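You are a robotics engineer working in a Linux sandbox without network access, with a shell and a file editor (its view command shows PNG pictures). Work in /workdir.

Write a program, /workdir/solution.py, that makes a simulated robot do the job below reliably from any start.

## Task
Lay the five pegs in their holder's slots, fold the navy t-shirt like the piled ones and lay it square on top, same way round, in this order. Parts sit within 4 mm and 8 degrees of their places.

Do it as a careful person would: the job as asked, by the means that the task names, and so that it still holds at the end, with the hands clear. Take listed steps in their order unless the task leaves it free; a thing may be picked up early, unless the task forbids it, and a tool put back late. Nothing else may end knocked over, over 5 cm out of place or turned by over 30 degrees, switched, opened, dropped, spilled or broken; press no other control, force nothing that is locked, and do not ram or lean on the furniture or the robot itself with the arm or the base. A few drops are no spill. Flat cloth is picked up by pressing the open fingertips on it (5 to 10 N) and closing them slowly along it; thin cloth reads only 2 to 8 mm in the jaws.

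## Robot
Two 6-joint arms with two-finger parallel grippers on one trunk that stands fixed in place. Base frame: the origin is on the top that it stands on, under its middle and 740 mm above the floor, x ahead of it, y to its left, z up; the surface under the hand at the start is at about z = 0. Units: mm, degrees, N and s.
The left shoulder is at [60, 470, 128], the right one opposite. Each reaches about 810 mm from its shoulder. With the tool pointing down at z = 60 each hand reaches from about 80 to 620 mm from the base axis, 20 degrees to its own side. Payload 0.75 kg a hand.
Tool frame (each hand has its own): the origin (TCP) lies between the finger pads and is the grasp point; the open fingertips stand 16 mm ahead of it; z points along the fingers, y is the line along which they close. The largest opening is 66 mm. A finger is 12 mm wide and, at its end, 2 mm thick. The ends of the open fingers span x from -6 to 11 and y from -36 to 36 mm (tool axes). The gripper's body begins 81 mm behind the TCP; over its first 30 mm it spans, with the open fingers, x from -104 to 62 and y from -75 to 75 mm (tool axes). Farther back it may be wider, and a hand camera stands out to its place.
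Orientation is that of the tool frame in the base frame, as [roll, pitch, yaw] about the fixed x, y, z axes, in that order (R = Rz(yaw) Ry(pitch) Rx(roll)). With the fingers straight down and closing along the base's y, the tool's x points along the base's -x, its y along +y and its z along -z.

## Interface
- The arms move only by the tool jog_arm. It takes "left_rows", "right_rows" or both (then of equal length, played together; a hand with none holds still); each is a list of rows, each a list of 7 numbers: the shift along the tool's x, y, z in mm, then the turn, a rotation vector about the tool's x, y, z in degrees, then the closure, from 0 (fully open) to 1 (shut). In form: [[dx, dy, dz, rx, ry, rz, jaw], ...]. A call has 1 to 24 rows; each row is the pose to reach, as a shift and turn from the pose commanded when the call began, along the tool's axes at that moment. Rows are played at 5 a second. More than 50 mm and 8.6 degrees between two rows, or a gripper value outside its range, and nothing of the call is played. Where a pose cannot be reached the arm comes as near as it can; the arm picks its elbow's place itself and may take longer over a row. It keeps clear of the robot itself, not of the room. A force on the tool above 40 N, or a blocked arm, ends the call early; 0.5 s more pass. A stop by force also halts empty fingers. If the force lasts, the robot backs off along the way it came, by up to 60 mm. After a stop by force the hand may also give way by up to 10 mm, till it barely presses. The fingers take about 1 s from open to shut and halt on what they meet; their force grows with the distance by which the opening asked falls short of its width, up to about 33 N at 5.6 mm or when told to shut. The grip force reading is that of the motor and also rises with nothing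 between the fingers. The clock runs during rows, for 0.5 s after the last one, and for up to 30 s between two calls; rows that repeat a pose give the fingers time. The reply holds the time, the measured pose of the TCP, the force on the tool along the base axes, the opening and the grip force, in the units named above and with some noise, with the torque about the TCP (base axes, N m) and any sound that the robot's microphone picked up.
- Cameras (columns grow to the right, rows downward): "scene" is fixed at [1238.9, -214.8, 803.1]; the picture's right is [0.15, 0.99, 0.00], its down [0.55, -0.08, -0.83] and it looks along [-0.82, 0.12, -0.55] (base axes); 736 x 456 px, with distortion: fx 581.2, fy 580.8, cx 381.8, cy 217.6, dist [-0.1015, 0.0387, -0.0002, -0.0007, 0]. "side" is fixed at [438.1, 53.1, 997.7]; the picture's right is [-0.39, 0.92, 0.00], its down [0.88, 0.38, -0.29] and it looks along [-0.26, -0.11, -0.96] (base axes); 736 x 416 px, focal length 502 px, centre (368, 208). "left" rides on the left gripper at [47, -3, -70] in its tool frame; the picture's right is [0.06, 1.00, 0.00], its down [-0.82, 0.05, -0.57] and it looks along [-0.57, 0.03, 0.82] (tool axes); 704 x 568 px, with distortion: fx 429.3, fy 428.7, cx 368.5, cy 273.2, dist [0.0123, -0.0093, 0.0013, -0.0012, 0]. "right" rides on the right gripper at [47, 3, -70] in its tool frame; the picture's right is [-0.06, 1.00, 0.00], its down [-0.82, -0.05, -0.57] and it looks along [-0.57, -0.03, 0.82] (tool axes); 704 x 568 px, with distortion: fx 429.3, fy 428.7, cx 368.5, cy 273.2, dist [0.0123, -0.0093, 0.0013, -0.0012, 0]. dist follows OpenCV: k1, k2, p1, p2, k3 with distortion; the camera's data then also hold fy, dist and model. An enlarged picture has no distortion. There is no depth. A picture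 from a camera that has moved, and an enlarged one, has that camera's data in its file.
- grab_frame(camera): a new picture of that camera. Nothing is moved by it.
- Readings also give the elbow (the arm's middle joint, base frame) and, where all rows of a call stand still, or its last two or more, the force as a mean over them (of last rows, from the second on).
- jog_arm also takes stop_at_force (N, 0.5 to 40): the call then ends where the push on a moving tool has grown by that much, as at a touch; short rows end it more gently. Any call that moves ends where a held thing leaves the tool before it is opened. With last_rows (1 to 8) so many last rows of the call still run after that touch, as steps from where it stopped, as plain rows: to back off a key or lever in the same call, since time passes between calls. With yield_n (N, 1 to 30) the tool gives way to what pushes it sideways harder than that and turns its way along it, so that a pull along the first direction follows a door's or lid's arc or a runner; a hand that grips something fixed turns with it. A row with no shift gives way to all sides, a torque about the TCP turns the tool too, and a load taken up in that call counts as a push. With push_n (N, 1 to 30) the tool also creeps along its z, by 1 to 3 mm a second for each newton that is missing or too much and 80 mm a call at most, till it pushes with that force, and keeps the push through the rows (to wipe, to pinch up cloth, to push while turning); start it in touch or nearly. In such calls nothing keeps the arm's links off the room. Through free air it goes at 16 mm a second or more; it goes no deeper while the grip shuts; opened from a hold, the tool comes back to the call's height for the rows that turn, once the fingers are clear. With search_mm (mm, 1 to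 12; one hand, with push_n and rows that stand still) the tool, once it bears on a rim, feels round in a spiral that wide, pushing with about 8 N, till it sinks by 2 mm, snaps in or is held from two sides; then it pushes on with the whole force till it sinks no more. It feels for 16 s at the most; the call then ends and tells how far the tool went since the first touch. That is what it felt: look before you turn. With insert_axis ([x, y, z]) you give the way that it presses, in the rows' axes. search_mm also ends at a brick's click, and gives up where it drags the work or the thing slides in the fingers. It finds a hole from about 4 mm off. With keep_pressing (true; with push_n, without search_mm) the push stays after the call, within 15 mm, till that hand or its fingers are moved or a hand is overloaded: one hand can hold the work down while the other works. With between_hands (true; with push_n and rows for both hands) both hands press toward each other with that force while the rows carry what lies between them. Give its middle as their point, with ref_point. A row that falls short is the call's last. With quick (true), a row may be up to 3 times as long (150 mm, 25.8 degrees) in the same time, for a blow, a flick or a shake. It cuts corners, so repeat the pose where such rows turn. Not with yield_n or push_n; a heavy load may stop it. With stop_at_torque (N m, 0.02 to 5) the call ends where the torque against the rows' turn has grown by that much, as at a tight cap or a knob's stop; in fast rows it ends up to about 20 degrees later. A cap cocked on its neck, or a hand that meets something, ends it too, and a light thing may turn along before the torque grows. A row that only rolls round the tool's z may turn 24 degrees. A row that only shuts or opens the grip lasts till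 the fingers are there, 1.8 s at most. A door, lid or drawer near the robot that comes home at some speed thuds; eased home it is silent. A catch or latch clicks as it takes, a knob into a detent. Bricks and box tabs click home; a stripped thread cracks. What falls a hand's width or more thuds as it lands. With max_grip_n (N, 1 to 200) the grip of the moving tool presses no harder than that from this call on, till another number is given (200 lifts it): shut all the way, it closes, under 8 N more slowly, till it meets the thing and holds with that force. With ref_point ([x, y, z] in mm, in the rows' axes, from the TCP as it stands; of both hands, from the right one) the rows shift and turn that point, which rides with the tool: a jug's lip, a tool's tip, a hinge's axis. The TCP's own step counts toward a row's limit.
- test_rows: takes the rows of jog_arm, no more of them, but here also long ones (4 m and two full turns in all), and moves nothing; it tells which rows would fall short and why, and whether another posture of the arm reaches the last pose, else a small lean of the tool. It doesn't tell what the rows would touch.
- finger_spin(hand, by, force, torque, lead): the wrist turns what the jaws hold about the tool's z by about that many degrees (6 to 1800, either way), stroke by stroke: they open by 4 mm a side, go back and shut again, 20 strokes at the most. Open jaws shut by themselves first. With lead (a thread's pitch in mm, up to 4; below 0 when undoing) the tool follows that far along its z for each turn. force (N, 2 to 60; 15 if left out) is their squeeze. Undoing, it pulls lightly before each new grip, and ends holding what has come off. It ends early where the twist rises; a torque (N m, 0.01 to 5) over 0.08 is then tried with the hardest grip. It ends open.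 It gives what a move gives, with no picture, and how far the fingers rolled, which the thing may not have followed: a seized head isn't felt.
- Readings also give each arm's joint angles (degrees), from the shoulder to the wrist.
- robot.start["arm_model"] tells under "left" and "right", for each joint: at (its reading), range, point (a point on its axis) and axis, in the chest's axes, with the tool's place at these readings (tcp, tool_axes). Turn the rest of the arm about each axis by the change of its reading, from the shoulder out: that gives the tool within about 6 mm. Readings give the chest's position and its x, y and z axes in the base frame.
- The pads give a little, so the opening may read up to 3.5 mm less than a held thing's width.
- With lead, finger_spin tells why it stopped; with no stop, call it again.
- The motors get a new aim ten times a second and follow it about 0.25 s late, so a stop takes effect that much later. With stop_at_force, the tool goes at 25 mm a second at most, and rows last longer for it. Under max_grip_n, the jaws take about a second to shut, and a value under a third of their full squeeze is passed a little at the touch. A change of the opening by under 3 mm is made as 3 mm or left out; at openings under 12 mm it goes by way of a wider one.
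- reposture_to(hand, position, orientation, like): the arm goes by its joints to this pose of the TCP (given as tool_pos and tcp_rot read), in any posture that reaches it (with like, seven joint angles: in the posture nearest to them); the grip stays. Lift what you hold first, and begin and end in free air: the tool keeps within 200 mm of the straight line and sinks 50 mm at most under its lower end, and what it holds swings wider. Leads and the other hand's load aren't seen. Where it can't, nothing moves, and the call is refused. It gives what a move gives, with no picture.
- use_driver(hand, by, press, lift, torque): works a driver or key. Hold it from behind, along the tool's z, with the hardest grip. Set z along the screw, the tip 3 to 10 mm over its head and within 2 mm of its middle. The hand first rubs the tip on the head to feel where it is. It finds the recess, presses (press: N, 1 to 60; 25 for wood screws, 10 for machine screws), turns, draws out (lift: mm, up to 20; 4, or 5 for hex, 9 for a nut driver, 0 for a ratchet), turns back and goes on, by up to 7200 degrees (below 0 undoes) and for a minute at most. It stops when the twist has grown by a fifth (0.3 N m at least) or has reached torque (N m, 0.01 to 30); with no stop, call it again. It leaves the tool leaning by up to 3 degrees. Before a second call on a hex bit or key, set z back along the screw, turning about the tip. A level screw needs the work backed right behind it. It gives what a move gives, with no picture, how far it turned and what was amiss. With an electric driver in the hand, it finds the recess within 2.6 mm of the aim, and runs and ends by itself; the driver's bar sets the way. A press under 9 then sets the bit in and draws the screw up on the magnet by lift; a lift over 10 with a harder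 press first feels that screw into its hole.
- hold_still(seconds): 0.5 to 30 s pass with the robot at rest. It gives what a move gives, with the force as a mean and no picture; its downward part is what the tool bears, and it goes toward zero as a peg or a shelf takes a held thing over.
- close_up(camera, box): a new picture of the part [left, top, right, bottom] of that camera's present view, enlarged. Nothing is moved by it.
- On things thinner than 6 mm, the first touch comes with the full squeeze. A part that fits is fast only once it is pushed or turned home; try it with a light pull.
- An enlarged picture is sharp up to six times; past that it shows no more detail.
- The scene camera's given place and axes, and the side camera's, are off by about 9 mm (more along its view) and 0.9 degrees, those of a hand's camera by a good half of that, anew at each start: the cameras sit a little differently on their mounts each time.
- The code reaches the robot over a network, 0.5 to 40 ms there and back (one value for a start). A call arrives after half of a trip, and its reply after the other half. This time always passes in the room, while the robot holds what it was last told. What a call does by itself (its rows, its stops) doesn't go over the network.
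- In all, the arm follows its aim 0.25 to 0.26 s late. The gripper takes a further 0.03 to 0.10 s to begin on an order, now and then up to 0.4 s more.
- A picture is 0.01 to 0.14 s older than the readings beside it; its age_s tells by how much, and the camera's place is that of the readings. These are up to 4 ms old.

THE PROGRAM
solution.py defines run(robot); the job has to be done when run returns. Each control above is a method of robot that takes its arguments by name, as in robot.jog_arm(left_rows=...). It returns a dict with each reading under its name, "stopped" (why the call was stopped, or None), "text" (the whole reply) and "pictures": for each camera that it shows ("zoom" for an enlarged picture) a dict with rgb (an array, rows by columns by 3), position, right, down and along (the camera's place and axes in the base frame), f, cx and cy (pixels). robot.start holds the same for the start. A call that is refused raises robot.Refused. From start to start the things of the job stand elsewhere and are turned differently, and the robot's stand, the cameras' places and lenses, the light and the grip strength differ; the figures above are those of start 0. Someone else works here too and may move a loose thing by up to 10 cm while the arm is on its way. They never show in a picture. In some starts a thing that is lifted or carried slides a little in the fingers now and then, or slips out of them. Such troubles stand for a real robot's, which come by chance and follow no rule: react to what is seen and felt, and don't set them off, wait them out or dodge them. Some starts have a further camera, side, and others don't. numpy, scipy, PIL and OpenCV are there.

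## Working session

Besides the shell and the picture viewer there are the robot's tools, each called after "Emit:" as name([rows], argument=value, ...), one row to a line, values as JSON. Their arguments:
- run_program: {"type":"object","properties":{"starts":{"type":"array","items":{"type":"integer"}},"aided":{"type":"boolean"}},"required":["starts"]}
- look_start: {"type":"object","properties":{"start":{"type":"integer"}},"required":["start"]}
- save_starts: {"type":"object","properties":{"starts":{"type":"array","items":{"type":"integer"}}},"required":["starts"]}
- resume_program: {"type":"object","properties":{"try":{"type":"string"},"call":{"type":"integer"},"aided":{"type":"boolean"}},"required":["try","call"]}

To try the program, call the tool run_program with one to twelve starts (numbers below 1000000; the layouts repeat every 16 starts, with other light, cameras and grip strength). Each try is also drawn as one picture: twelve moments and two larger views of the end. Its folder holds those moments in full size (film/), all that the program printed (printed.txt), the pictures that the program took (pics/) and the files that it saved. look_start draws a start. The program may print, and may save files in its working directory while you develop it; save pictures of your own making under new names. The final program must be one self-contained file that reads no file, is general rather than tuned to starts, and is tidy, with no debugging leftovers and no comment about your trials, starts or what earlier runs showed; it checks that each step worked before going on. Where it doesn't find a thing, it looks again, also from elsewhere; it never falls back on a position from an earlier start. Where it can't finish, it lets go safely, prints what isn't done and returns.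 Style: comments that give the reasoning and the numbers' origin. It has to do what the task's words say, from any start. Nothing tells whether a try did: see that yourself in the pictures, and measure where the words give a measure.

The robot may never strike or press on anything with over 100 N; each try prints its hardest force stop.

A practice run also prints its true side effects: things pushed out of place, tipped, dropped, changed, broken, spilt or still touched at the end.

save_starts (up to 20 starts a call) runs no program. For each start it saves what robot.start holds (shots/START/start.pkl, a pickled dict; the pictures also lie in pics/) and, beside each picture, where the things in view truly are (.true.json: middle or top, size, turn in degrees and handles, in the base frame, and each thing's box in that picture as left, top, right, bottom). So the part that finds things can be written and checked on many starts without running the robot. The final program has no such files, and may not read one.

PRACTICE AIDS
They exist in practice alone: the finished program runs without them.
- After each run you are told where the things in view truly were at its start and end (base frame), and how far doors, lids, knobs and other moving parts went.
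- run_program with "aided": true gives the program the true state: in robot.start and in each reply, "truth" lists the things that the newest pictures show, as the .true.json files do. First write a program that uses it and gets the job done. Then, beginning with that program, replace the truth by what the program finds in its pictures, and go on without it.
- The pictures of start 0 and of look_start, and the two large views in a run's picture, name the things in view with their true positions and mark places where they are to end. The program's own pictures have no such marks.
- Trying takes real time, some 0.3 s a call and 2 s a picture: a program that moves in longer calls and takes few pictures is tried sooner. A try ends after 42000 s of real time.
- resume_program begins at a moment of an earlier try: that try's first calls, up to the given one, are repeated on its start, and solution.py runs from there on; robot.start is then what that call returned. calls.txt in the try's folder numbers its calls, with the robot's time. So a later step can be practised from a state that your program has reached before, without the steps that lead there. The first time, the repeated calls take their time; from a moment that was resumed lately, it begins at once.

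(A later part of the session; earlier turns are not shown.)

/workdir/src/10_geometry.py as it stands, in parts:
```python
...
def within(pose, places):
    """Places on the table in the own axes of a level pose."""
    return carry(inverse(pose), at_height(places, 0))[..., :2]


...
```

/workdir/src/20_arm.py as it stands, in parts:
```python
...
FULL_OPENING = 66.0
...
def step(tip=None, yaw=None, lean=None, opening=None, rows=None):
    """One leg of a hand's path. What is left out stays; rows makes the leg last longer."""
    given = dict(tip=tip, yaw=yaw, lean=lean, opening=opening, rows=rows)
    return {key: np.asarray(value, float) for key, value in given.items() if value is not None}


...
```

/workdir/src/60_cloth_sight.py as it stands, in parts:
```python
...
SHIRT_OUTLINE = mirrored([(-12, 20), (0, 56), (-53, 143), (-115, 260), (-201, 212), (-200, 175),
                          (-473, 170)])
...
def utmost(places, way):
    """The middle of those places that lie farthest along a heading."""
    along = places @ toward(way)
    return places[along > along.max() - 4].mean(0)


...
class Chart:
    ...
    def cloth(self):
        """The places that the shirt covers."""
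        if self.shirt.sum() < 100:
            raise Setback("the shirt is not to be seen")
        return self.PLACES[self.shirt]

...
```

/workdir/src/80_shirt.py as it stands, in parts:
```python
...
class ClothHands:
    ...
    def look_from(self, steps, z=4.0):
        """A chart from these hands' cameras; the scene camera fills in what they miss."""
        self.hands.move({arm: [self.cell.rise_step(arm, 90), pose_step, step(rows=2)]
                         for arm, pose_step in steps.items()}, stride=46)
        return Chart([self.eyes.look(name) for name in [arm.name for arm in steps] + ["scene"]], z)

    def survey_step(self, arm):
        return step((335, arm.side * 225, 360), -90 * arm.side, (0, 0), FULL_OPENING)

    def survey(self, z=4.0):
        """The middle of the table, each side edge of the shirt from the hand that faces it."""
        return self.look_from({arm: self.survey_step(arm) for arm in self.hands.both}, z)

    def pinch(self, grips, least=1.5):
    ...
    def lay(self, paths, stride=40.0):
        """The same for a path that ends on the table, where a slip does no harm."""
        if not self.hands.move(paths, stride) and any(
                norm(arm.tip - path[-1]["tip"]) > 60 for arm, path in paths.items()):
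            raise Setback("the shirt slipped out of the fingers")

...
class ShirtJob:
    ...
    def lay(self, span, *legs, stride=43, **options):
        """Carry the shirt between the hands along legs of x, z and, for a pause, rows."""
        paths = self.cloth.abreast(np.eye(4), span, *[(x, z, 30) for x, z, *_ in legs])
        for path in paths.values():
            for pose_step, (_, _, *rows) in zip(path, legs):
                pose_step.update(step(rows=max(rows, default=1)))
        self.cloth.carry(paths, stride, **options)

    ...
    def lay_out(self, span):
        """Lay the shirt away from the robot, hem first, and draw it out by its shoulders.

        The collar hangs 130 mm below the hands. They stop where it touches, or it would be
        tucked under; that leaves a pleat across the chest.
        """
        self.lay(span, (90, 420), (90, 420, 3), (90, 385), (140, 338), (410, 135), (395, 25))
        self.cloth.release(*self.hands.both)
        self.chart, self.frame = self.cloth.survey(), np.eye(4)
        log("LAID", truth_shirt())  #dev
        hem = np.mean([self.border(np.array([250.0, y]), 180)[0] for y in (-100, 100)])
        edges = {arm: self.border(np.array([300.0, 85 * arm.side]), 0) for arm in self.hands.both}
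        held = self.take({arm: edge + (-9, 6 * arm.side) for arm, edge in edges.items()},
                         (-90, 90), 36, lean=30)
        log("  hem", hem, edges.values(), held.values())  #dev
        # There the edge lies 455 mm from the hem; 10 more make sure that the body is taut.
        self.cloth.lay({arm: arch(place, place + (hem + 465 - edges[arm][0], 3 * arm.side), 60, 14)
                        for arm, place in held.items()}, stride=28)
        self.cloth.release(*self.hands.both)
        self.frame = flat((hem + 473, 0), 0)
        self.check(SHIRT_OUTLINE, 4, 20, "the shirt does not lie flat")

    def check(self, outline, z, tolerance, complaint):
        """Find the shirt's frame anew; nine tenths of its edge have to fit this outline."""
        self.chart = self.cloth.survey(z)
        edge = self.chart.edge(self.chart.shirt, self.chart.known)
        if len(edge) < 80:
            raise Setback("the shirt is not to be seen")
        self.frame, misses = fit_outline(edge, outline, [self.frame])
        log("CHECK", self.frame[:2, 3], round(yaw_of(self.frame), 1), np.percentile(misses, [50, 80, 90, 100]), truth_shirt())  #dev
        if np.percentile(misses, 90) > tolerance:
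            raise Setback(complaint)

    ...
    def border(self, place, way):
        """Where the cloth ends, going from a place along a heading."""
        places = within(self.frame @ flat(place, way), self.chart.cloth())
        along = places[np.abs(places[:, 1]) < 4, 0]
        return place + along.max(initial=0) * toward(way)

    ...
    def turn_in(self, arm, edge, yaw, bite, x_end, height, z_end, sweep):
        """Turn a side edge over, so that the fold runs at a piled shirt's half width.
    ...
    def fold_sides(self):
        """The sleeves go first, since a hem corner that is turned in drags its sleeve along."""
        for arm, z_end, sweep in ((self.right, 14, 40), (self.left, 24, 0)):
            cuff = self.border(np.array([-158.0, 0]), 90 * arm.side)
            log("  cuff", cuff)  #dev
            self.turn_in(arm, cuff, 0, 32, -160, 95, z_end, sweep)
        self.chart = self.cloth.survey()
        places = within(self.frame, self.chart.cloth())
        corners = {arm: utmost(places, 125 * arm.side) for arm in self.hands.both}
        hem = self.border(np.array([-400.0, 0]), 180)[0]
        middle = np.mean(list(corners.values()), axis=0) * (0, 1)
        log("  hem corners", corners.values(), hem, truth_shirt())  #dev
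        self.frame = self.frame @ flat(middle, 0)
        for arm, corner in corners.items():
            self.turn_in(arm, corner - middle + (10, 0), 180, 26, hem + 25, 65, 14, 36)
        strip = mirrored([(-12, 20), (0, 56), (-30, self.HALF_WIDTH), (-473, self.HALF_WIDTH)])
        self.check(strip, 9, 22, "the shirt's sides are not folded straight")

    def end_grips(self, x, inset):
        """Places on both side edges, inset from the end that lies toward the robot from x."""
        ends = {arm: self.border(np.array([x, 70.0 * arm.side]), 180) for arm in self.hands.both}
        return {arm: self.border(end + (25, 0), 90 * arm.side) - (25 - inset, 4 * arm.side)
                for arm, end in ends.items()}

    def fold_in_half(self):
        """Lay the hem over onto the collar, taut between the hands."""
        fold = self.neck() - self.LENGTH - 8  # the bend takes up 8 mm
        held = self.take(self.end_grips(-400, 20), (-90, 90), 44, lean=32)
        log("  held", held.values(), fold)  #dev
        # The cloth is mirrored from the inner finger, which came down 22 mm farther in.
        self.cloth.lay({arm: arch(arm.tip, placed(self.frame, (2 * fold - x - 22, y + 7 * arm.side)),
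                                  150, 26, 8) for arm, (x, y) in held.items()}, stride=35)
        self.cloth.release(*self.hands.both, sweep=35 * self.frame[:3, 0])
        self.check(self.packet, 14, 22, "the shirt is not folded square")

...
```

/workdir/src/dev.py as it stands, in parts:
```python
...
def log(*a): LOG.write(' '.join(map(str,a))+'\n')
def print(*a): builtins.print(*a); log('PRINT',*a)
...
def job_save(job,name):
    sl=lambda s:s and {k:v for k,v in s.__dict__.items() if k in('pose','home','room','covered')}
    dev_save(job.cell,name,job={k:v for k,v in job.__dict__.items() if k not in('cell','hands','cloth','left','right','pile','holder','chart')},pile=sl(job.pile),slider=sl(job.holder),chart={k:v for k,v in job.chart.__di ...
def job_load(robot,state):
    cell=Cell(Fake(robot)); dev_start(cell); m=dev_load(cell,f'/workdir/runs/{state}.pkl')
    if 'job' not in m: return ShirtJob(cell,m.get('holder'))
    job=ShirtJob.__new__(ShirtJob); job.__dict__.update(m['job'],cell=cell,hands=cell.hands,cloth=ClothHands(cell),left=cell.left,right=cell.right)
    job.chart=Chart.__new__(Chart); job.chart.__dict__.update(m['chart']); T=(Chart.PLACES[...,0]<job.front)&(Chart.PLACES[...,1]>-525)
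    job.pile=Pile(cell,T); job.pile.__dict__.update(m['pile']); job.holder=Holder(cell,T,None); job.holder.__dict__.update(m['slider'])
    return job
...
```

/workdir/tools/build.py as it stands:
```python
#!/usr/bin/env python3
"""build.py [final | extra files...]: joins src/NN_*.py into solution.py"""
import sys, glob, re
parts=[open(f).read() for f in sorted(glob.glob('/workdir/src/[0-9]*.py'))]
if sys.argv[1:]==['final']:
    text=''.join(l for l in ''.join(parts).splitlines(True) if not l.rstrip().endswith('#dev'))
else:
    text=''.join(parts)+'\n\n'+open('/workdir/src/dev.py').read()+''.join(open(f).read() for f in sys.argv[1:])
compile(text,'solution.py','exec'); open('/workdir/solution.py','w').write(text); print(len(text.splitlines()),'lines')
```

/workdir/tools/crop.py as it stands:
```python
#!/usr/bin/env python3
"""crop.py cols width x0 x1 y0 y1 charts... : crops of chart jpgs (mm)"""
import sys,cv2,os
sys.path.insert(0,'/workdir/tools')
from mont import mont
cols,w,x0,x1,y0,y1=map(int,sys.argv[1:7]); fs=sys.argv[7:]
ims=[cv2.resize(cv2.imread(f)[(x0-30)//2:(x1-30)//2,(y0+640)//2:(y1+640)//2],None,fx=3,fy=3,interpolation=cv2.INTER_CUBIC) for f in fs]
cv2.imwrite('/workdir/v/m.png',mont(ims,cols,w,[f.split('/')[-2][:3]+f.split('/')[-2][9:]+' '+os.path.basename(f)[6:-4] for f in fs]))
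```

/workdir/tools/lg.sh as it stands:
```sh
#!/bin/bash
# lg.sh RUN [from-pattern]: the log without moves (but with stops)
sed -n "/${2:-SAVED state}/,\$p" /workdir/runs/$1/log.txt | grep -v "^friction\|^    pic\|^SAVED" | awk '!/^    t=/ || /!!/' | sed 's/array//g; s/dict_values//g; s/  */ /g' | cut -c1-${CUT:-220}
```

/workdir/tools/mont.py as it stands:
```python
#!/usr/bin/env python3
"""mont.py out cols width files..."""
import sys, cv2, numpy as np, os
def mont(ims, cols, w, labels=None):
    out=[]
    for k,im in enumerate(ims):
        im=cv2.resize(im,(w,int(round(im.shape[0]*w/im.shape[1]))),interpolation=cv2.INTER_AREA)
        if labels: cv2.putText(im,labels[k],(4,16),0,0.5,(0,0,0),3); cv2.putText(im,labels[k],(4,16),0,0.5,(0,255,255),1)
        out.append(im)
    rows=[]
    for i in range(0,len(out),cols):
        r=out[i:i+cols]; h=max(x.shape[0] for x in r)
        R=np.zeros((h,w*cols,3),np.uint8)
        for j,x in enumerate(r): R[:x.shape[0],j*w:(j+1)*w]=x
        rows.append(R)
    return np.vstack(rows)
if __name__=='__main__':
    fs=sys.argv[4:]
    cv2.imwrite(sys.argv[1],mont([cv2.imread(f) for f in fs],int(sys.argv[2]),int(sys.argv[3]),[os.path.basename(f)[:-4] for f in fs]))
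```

View /workdir/v/m.png

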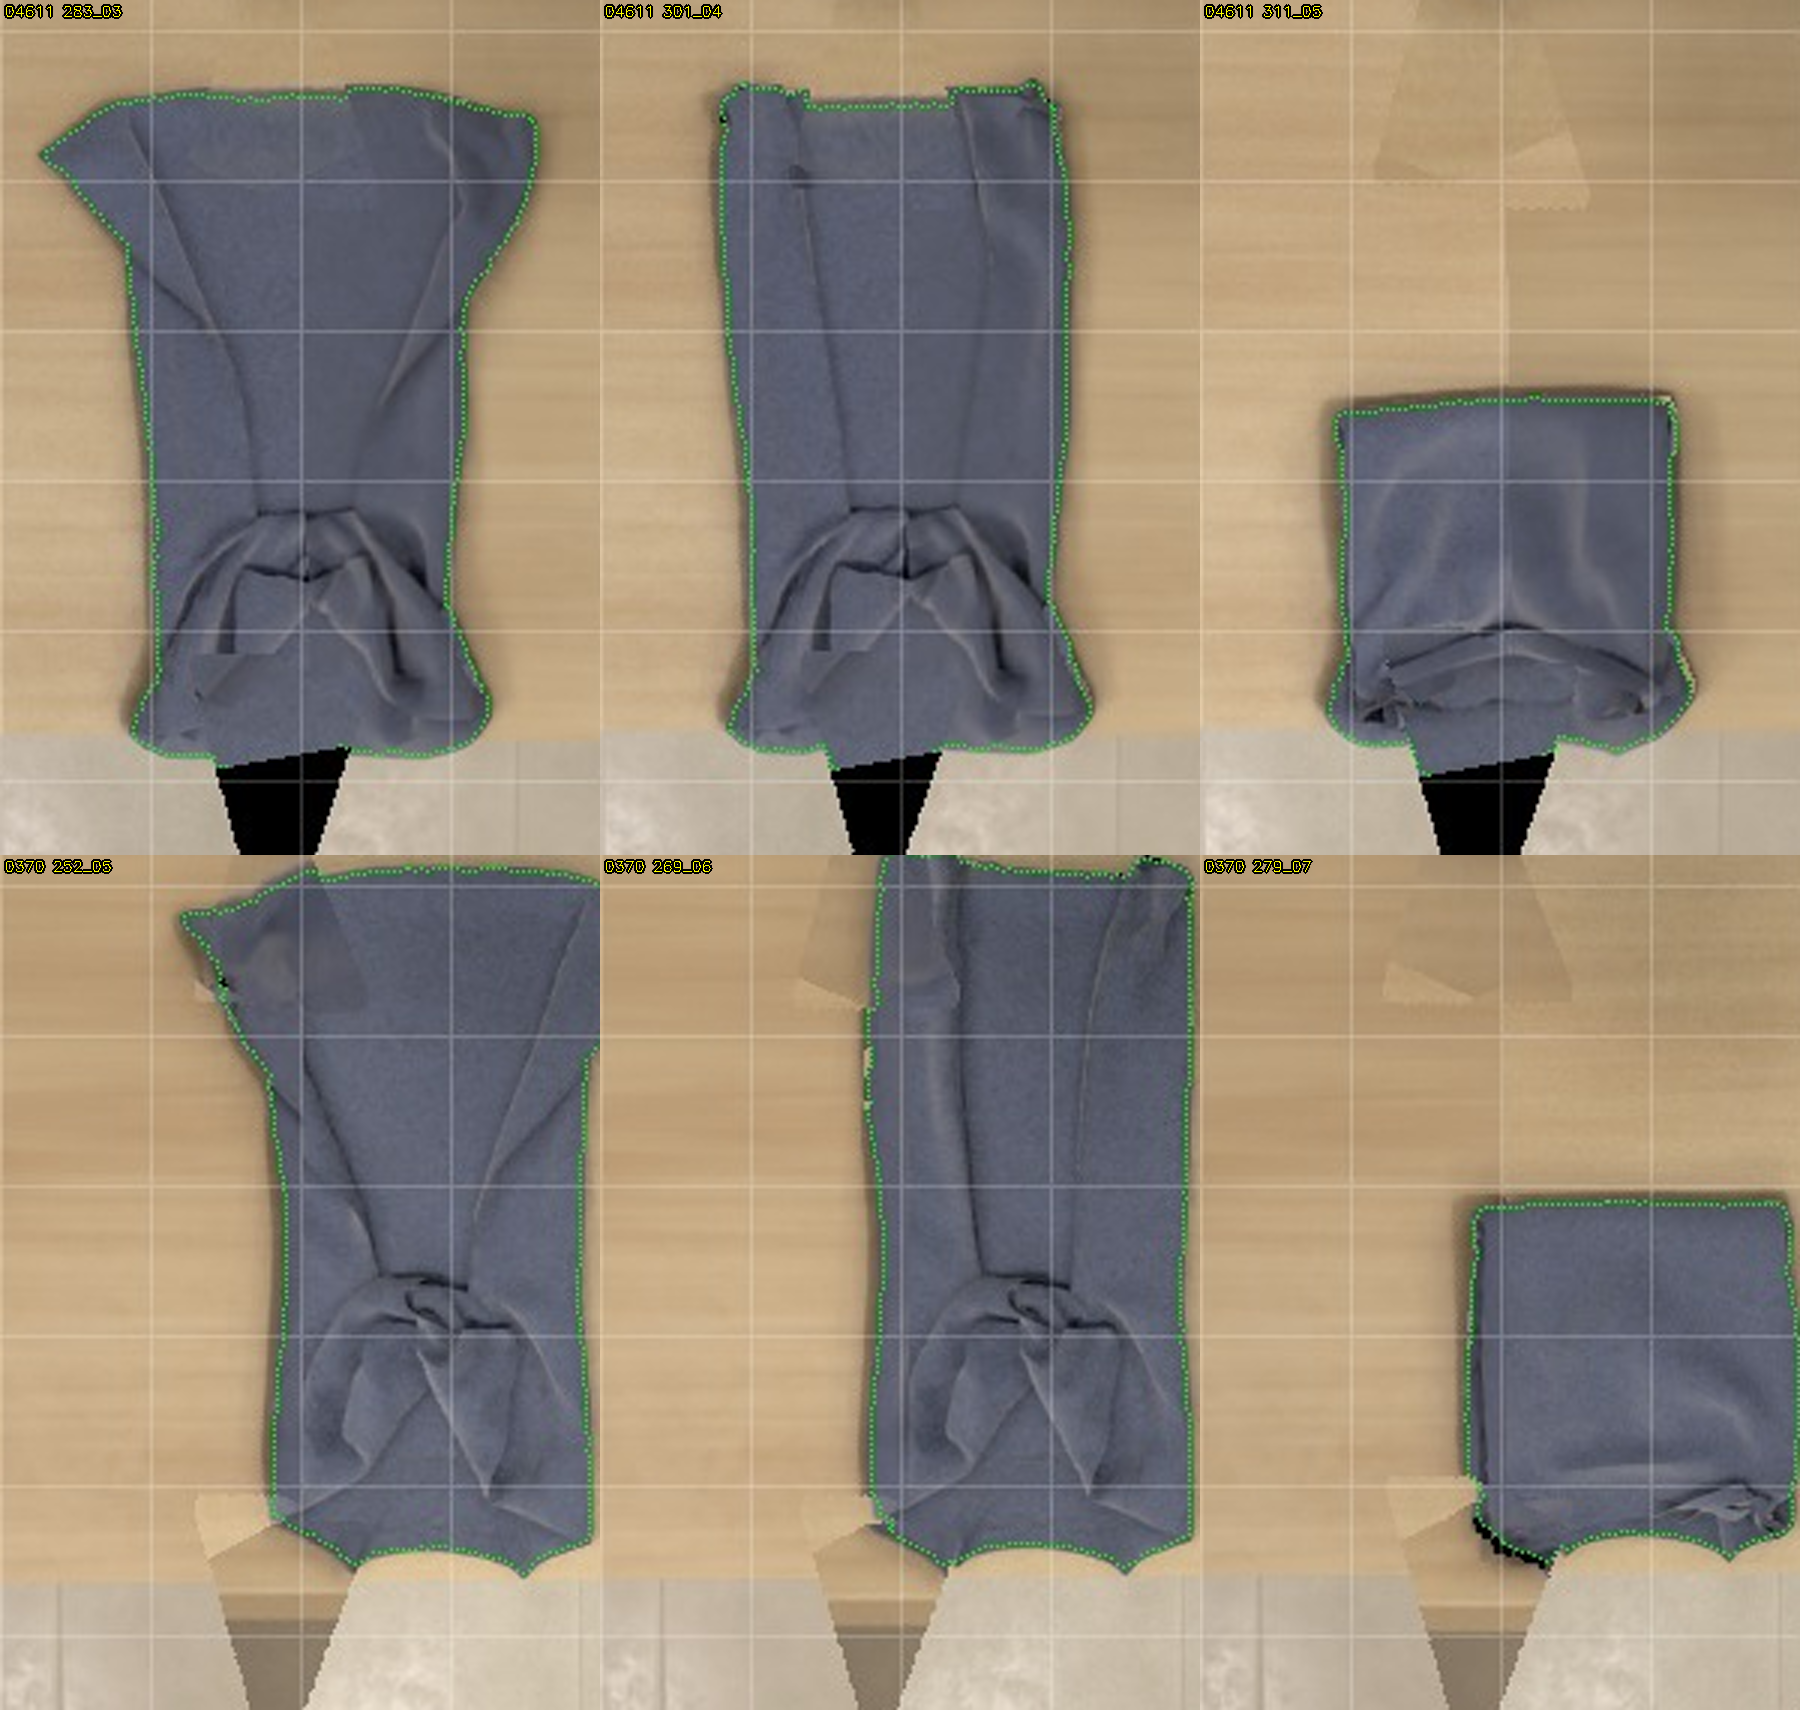

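```bash
cd /workdir && python3 - <<'EOF'
s=open('src/80_shirt.py').read()
s=s.replace('''    def survey_step(self, arm):
        return step((335, arm.side * 225, 360), -90 * arm.side, (0, 0), FULL_OPENING)

    def survey(self, z=4.0):
        """The middle of the table, each side edge of the shirt from the hand that faces it."""
        return self.look_from({arm: self.survey_step(arm) for arm in self.hands.both}, z)
''','''    def survey_step(self, arm, lean=0):
        return step((335, arm.side * 225, 360), -90 * arm.side, (0, -arm.side * lean), FULL_OPENING)

    def survey(self, z=4.0, lean=0):
        """The middle of the table, each side edge of the shirt from the hand that faces it.

        Upright the hands see out to the sleeves; leaning they see all of the midline.
        """
        return self.look_from({arm: self.survey_step(arm, lean) for arm in self.hands.both}, z)
''')
s=s.replace("self.lay(span, (90, 420), (90, 420, 3), (90, 385), (140, 338), (410, 135), (395, 25))",
            "self.lay(span, (72, 420), (72, 420, 3), (72, 372), (112, 330), (380, 135), (365, 25))")
s=s.replace("# There the edge lies 455 mm from the hem; 10 more make sure that the body is taut.","# There the edge lies 455 mm from the hem, and the fingers hold it a little short.")
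s=s.replace("hem + 465 - edges","hem + 458 - edges")
s=s.replace('''self.check(SHIRT_OUTLINE, 4, 20, "the shirt does not lie flat")''','''self.check(SHIRT_OUTLINE, 0, "the shirt does not lie flat")''')
s=s.replace("def check(self, outline, z, tolerance, complaint):","def check(self, outline, lean, complaint):")
s=s.replace("self.chart = self.cloth.survey(z)\n","self.chart = self.cloth.survey(6 if lean else 4, lean)\n")
s=s.replace("if np.percentile(misses, 90) > tolerance:","if np.percentile(misses, 90) > 20:")
s=s.replace("self.check(strip, 9, 22,","self.check(strip, 11,").replace("self.check(self.packet, 14, 22,","self.check(self.packet, 11,")
s=s.replace('''        for arm, z_end, sweep in ((self.right, 14, 40), (self.left, 24, 0)):
            cuff = self.border(np.array([-158.0, 0]), 90 * arm.side)
            log("  cuff", cuff)  #dev
            self.turn_in(arm, cuff, 0, 32, -160, 95, z_end, sweep)
''','''        places = within(self.frame, self.chart.cloth())
        for arm, z_end, sweep in ((self.right, 14, 36), (self.left, 22, 30)):
            tip = utmost(places, 80 * arm.side) - (7, 0)
            log("  cuff", tip)  #dev
            self.turn_in(arm, tip, 0, 34, tip[0], 105, z_end, sweep)
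''')
s=s.replace("150, 26, 8) for arm","185, 26, 8) for arm")
s=s.replace("""        return {arm: self.border(end + (25, 0), 90 * arm.side) - (25 - inset, 4 * arm.side)""","""        return {arm: self.border(end + (25, 0), 90 * arm.side) - (25 - inset, 6 * arm.side)""")
open('src/80_shirt.py','w').write(s)
EOF
cat > exp/r.py <<'EOF'
def run(robot):
    job=job_load(robot,'045_start11/square'); c=job.cloth; H=job.hands; L,R=H.both; E=np.eye(4)
    try:
        job.lay_out(480); job_save(job,'spread')
        job.fold_sides(); job_save(job,'sides')
        job.fold_in_half(); job_save(job,'half')
    except Setback as e: print(e); job_save(job,'bad')
EOF
python3 tools/build.py exp/r.py && echo built
```

```text
2254 lines
built
```

Emit:
resume_program(try="045_start11", call=249, aided=true)

```text
start 11: the program ran to its end; ended at 522 s after 72 calls; force stops 0; side effects: none; picture: runs/049_start11/film.png
truly, at the start (base frame, mm): peg holder middle [288.0, -412.0, 8.0], turned -102.0 degrees; line peg middle [442.0, -335.0, 8.0], turned 163.0 degrees; line peg middle [452.0, -61.0, 8.0], turned 118.0 degrees; line peg middle [371.0, -181.0, 8.0], turned 142.0 degrees; line peg middle [470.0, -215.0, 8.0], turned 125.0 degrees; line peg middle [242.0, -109.0, 8.0], turned -26.0 degrees; navy t-shirt middle [326.0, 178.0, 26.0], its own corners (two of the hem, then the upper outer ends) [[375.0, 211.0, 6.0], [359.0, 160.0, 2.0], [310.0, 209.0, 1.0], [356.0, 35.0, 7.0]], the middle of its top edge [294.0, 132.0, 2.0], 20% lying open
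truly, at the end (base frame, mm): peg holder middle [289.0, -412.0, 8.0], turned -99.0 degrees; line peg middle [356.0, -422.0, 14.0], turned -100.0 degrees; line peg middle [221.0, -401.0, 14.0], turned 81.0 degrees; line peg middle [324.0, -416.0, 14.0], turned -99.0 degrees; line peg middle [290.0, -413.0, 14.0], turned 80.0 degrees; line peg middle [257.0, -407.0, 14.0], turned 80.0 degrees; navy t-shirt middle [445.0, 11.0, 12.0], its own corners (two of the hem, then the upper outer ends) [[579.0, -44.0, 10.0], [547.0, 52.0, 5.0], [464.0, -22.0, 23.0], [453.0, 23.0, 17.0]], the middle of its top edge [562.0, 12.0, 2.0], 27% lying open; piled t-shirt middle [343.0, 490.0, 31.0], turned 114.0 degrees; piled t-shirt middle [331.0, 491.0, 10.0], turned 111.0 degrees
```

```bash
cd /workdir && tools/lg.sh 049_start11 . ; grep -a SAVED runs/049_start11/log.txt; python3 tools/crop.py 3 600 40 620 -280 280 runs/049_start11/chart_*
```

```text
LAID TRUE [[80, -179, 2], [83, 157, 13], [354, 265, 5], [368, -258, 1]] [443, 5, 2] 0.74 top 27.0
 pinch [('left', 2.1, ([436.9, 86.5, 6.2]), ([ 3.9, -4.5]), 30), ('right', 0.0, ([439.7, -86.4, 4.2]), ([4.7, 4.6]), 30)]
 pinch [('right', 3.1, ([439.2, -87.3, 4.3]), ([4.2, 3.7]), 30)]
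 hem 89.0 ([([442., 85.]), ([444., -85.])]) ([([437.8, 86.1]), ([439.2, -87.3])])
CHECK [583.4 10.6] 3.5 [ 3.5 6.8 8.2 17.1] TRUE [[109, -196, 2], [91, 145, 13], [456, 270, 1], [486, -253, 2]] [567, 12, 2] 0.97 top 22.0
 cuff [-127.2 -261.7]
 pinch [('right', 2.3, ([ 470.5, -240.7, 4. ]), ([5.1, 5.5]), 24)]
 cuff [-122.8 264.9]
 pinch [('left', 2.6, ([443.4, 250.1, 4.7]), ([ 3.7, -4.6]), 24)]
 hem corners ([([-445.8, 158. ]), ([-440.1, -157.5])]) -466.40726760308837 TRUE [[154, -182, 3], [123, 141, 20], [473, -24, 29], [460, 23, 17]] [568, 17, 2] 0.59 top 31.0
 pinch [('left', 3.2, ([147.3, 130. , 5. ]), ([ 1.9, -3.9]), 24)]
 pinch [('right', 0.0, ([ 170.9, -158.9, 4.4]), ([1.9, 4.8]), 24)]
 pinch [('right', 2.1, ([ 169.7, -160. , 4.8]), ([0.7, 3.7]), 24)]
CHECK [580.6 17.1] 4.8 [ 2. 5.1 6.2 12.4] TRUE [[116, -80, 19], [132, 7, 13], [473, -24, 29], [460, 23, 17]] [568, 17, 2] 0.53 top 33.0
 pinch [('left', 4.8, ([129.9, 58.6, 6.6]), ([ 3.6, -7.3]), 32), ('right', 4.1, ([ 135.1, -109.7, 6. ]), ([3.2, 7. ]), 32)]
 held ([([-445.6, 79.2]), ([-454.6, -88.9])]) -244.15721005570902
CHECK [579.4 12.5] 2.6 [ 2. 5.2 7.2 12.4] TRUE [[579, -44, 10], [547, 52, 5], [464, -22, 23], [453, 23, 17]] [562, 12, 2] 0.27 top 42.0
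SAVED spread after call 270
SAVED sides after call 311
SAVED half after call 321
```

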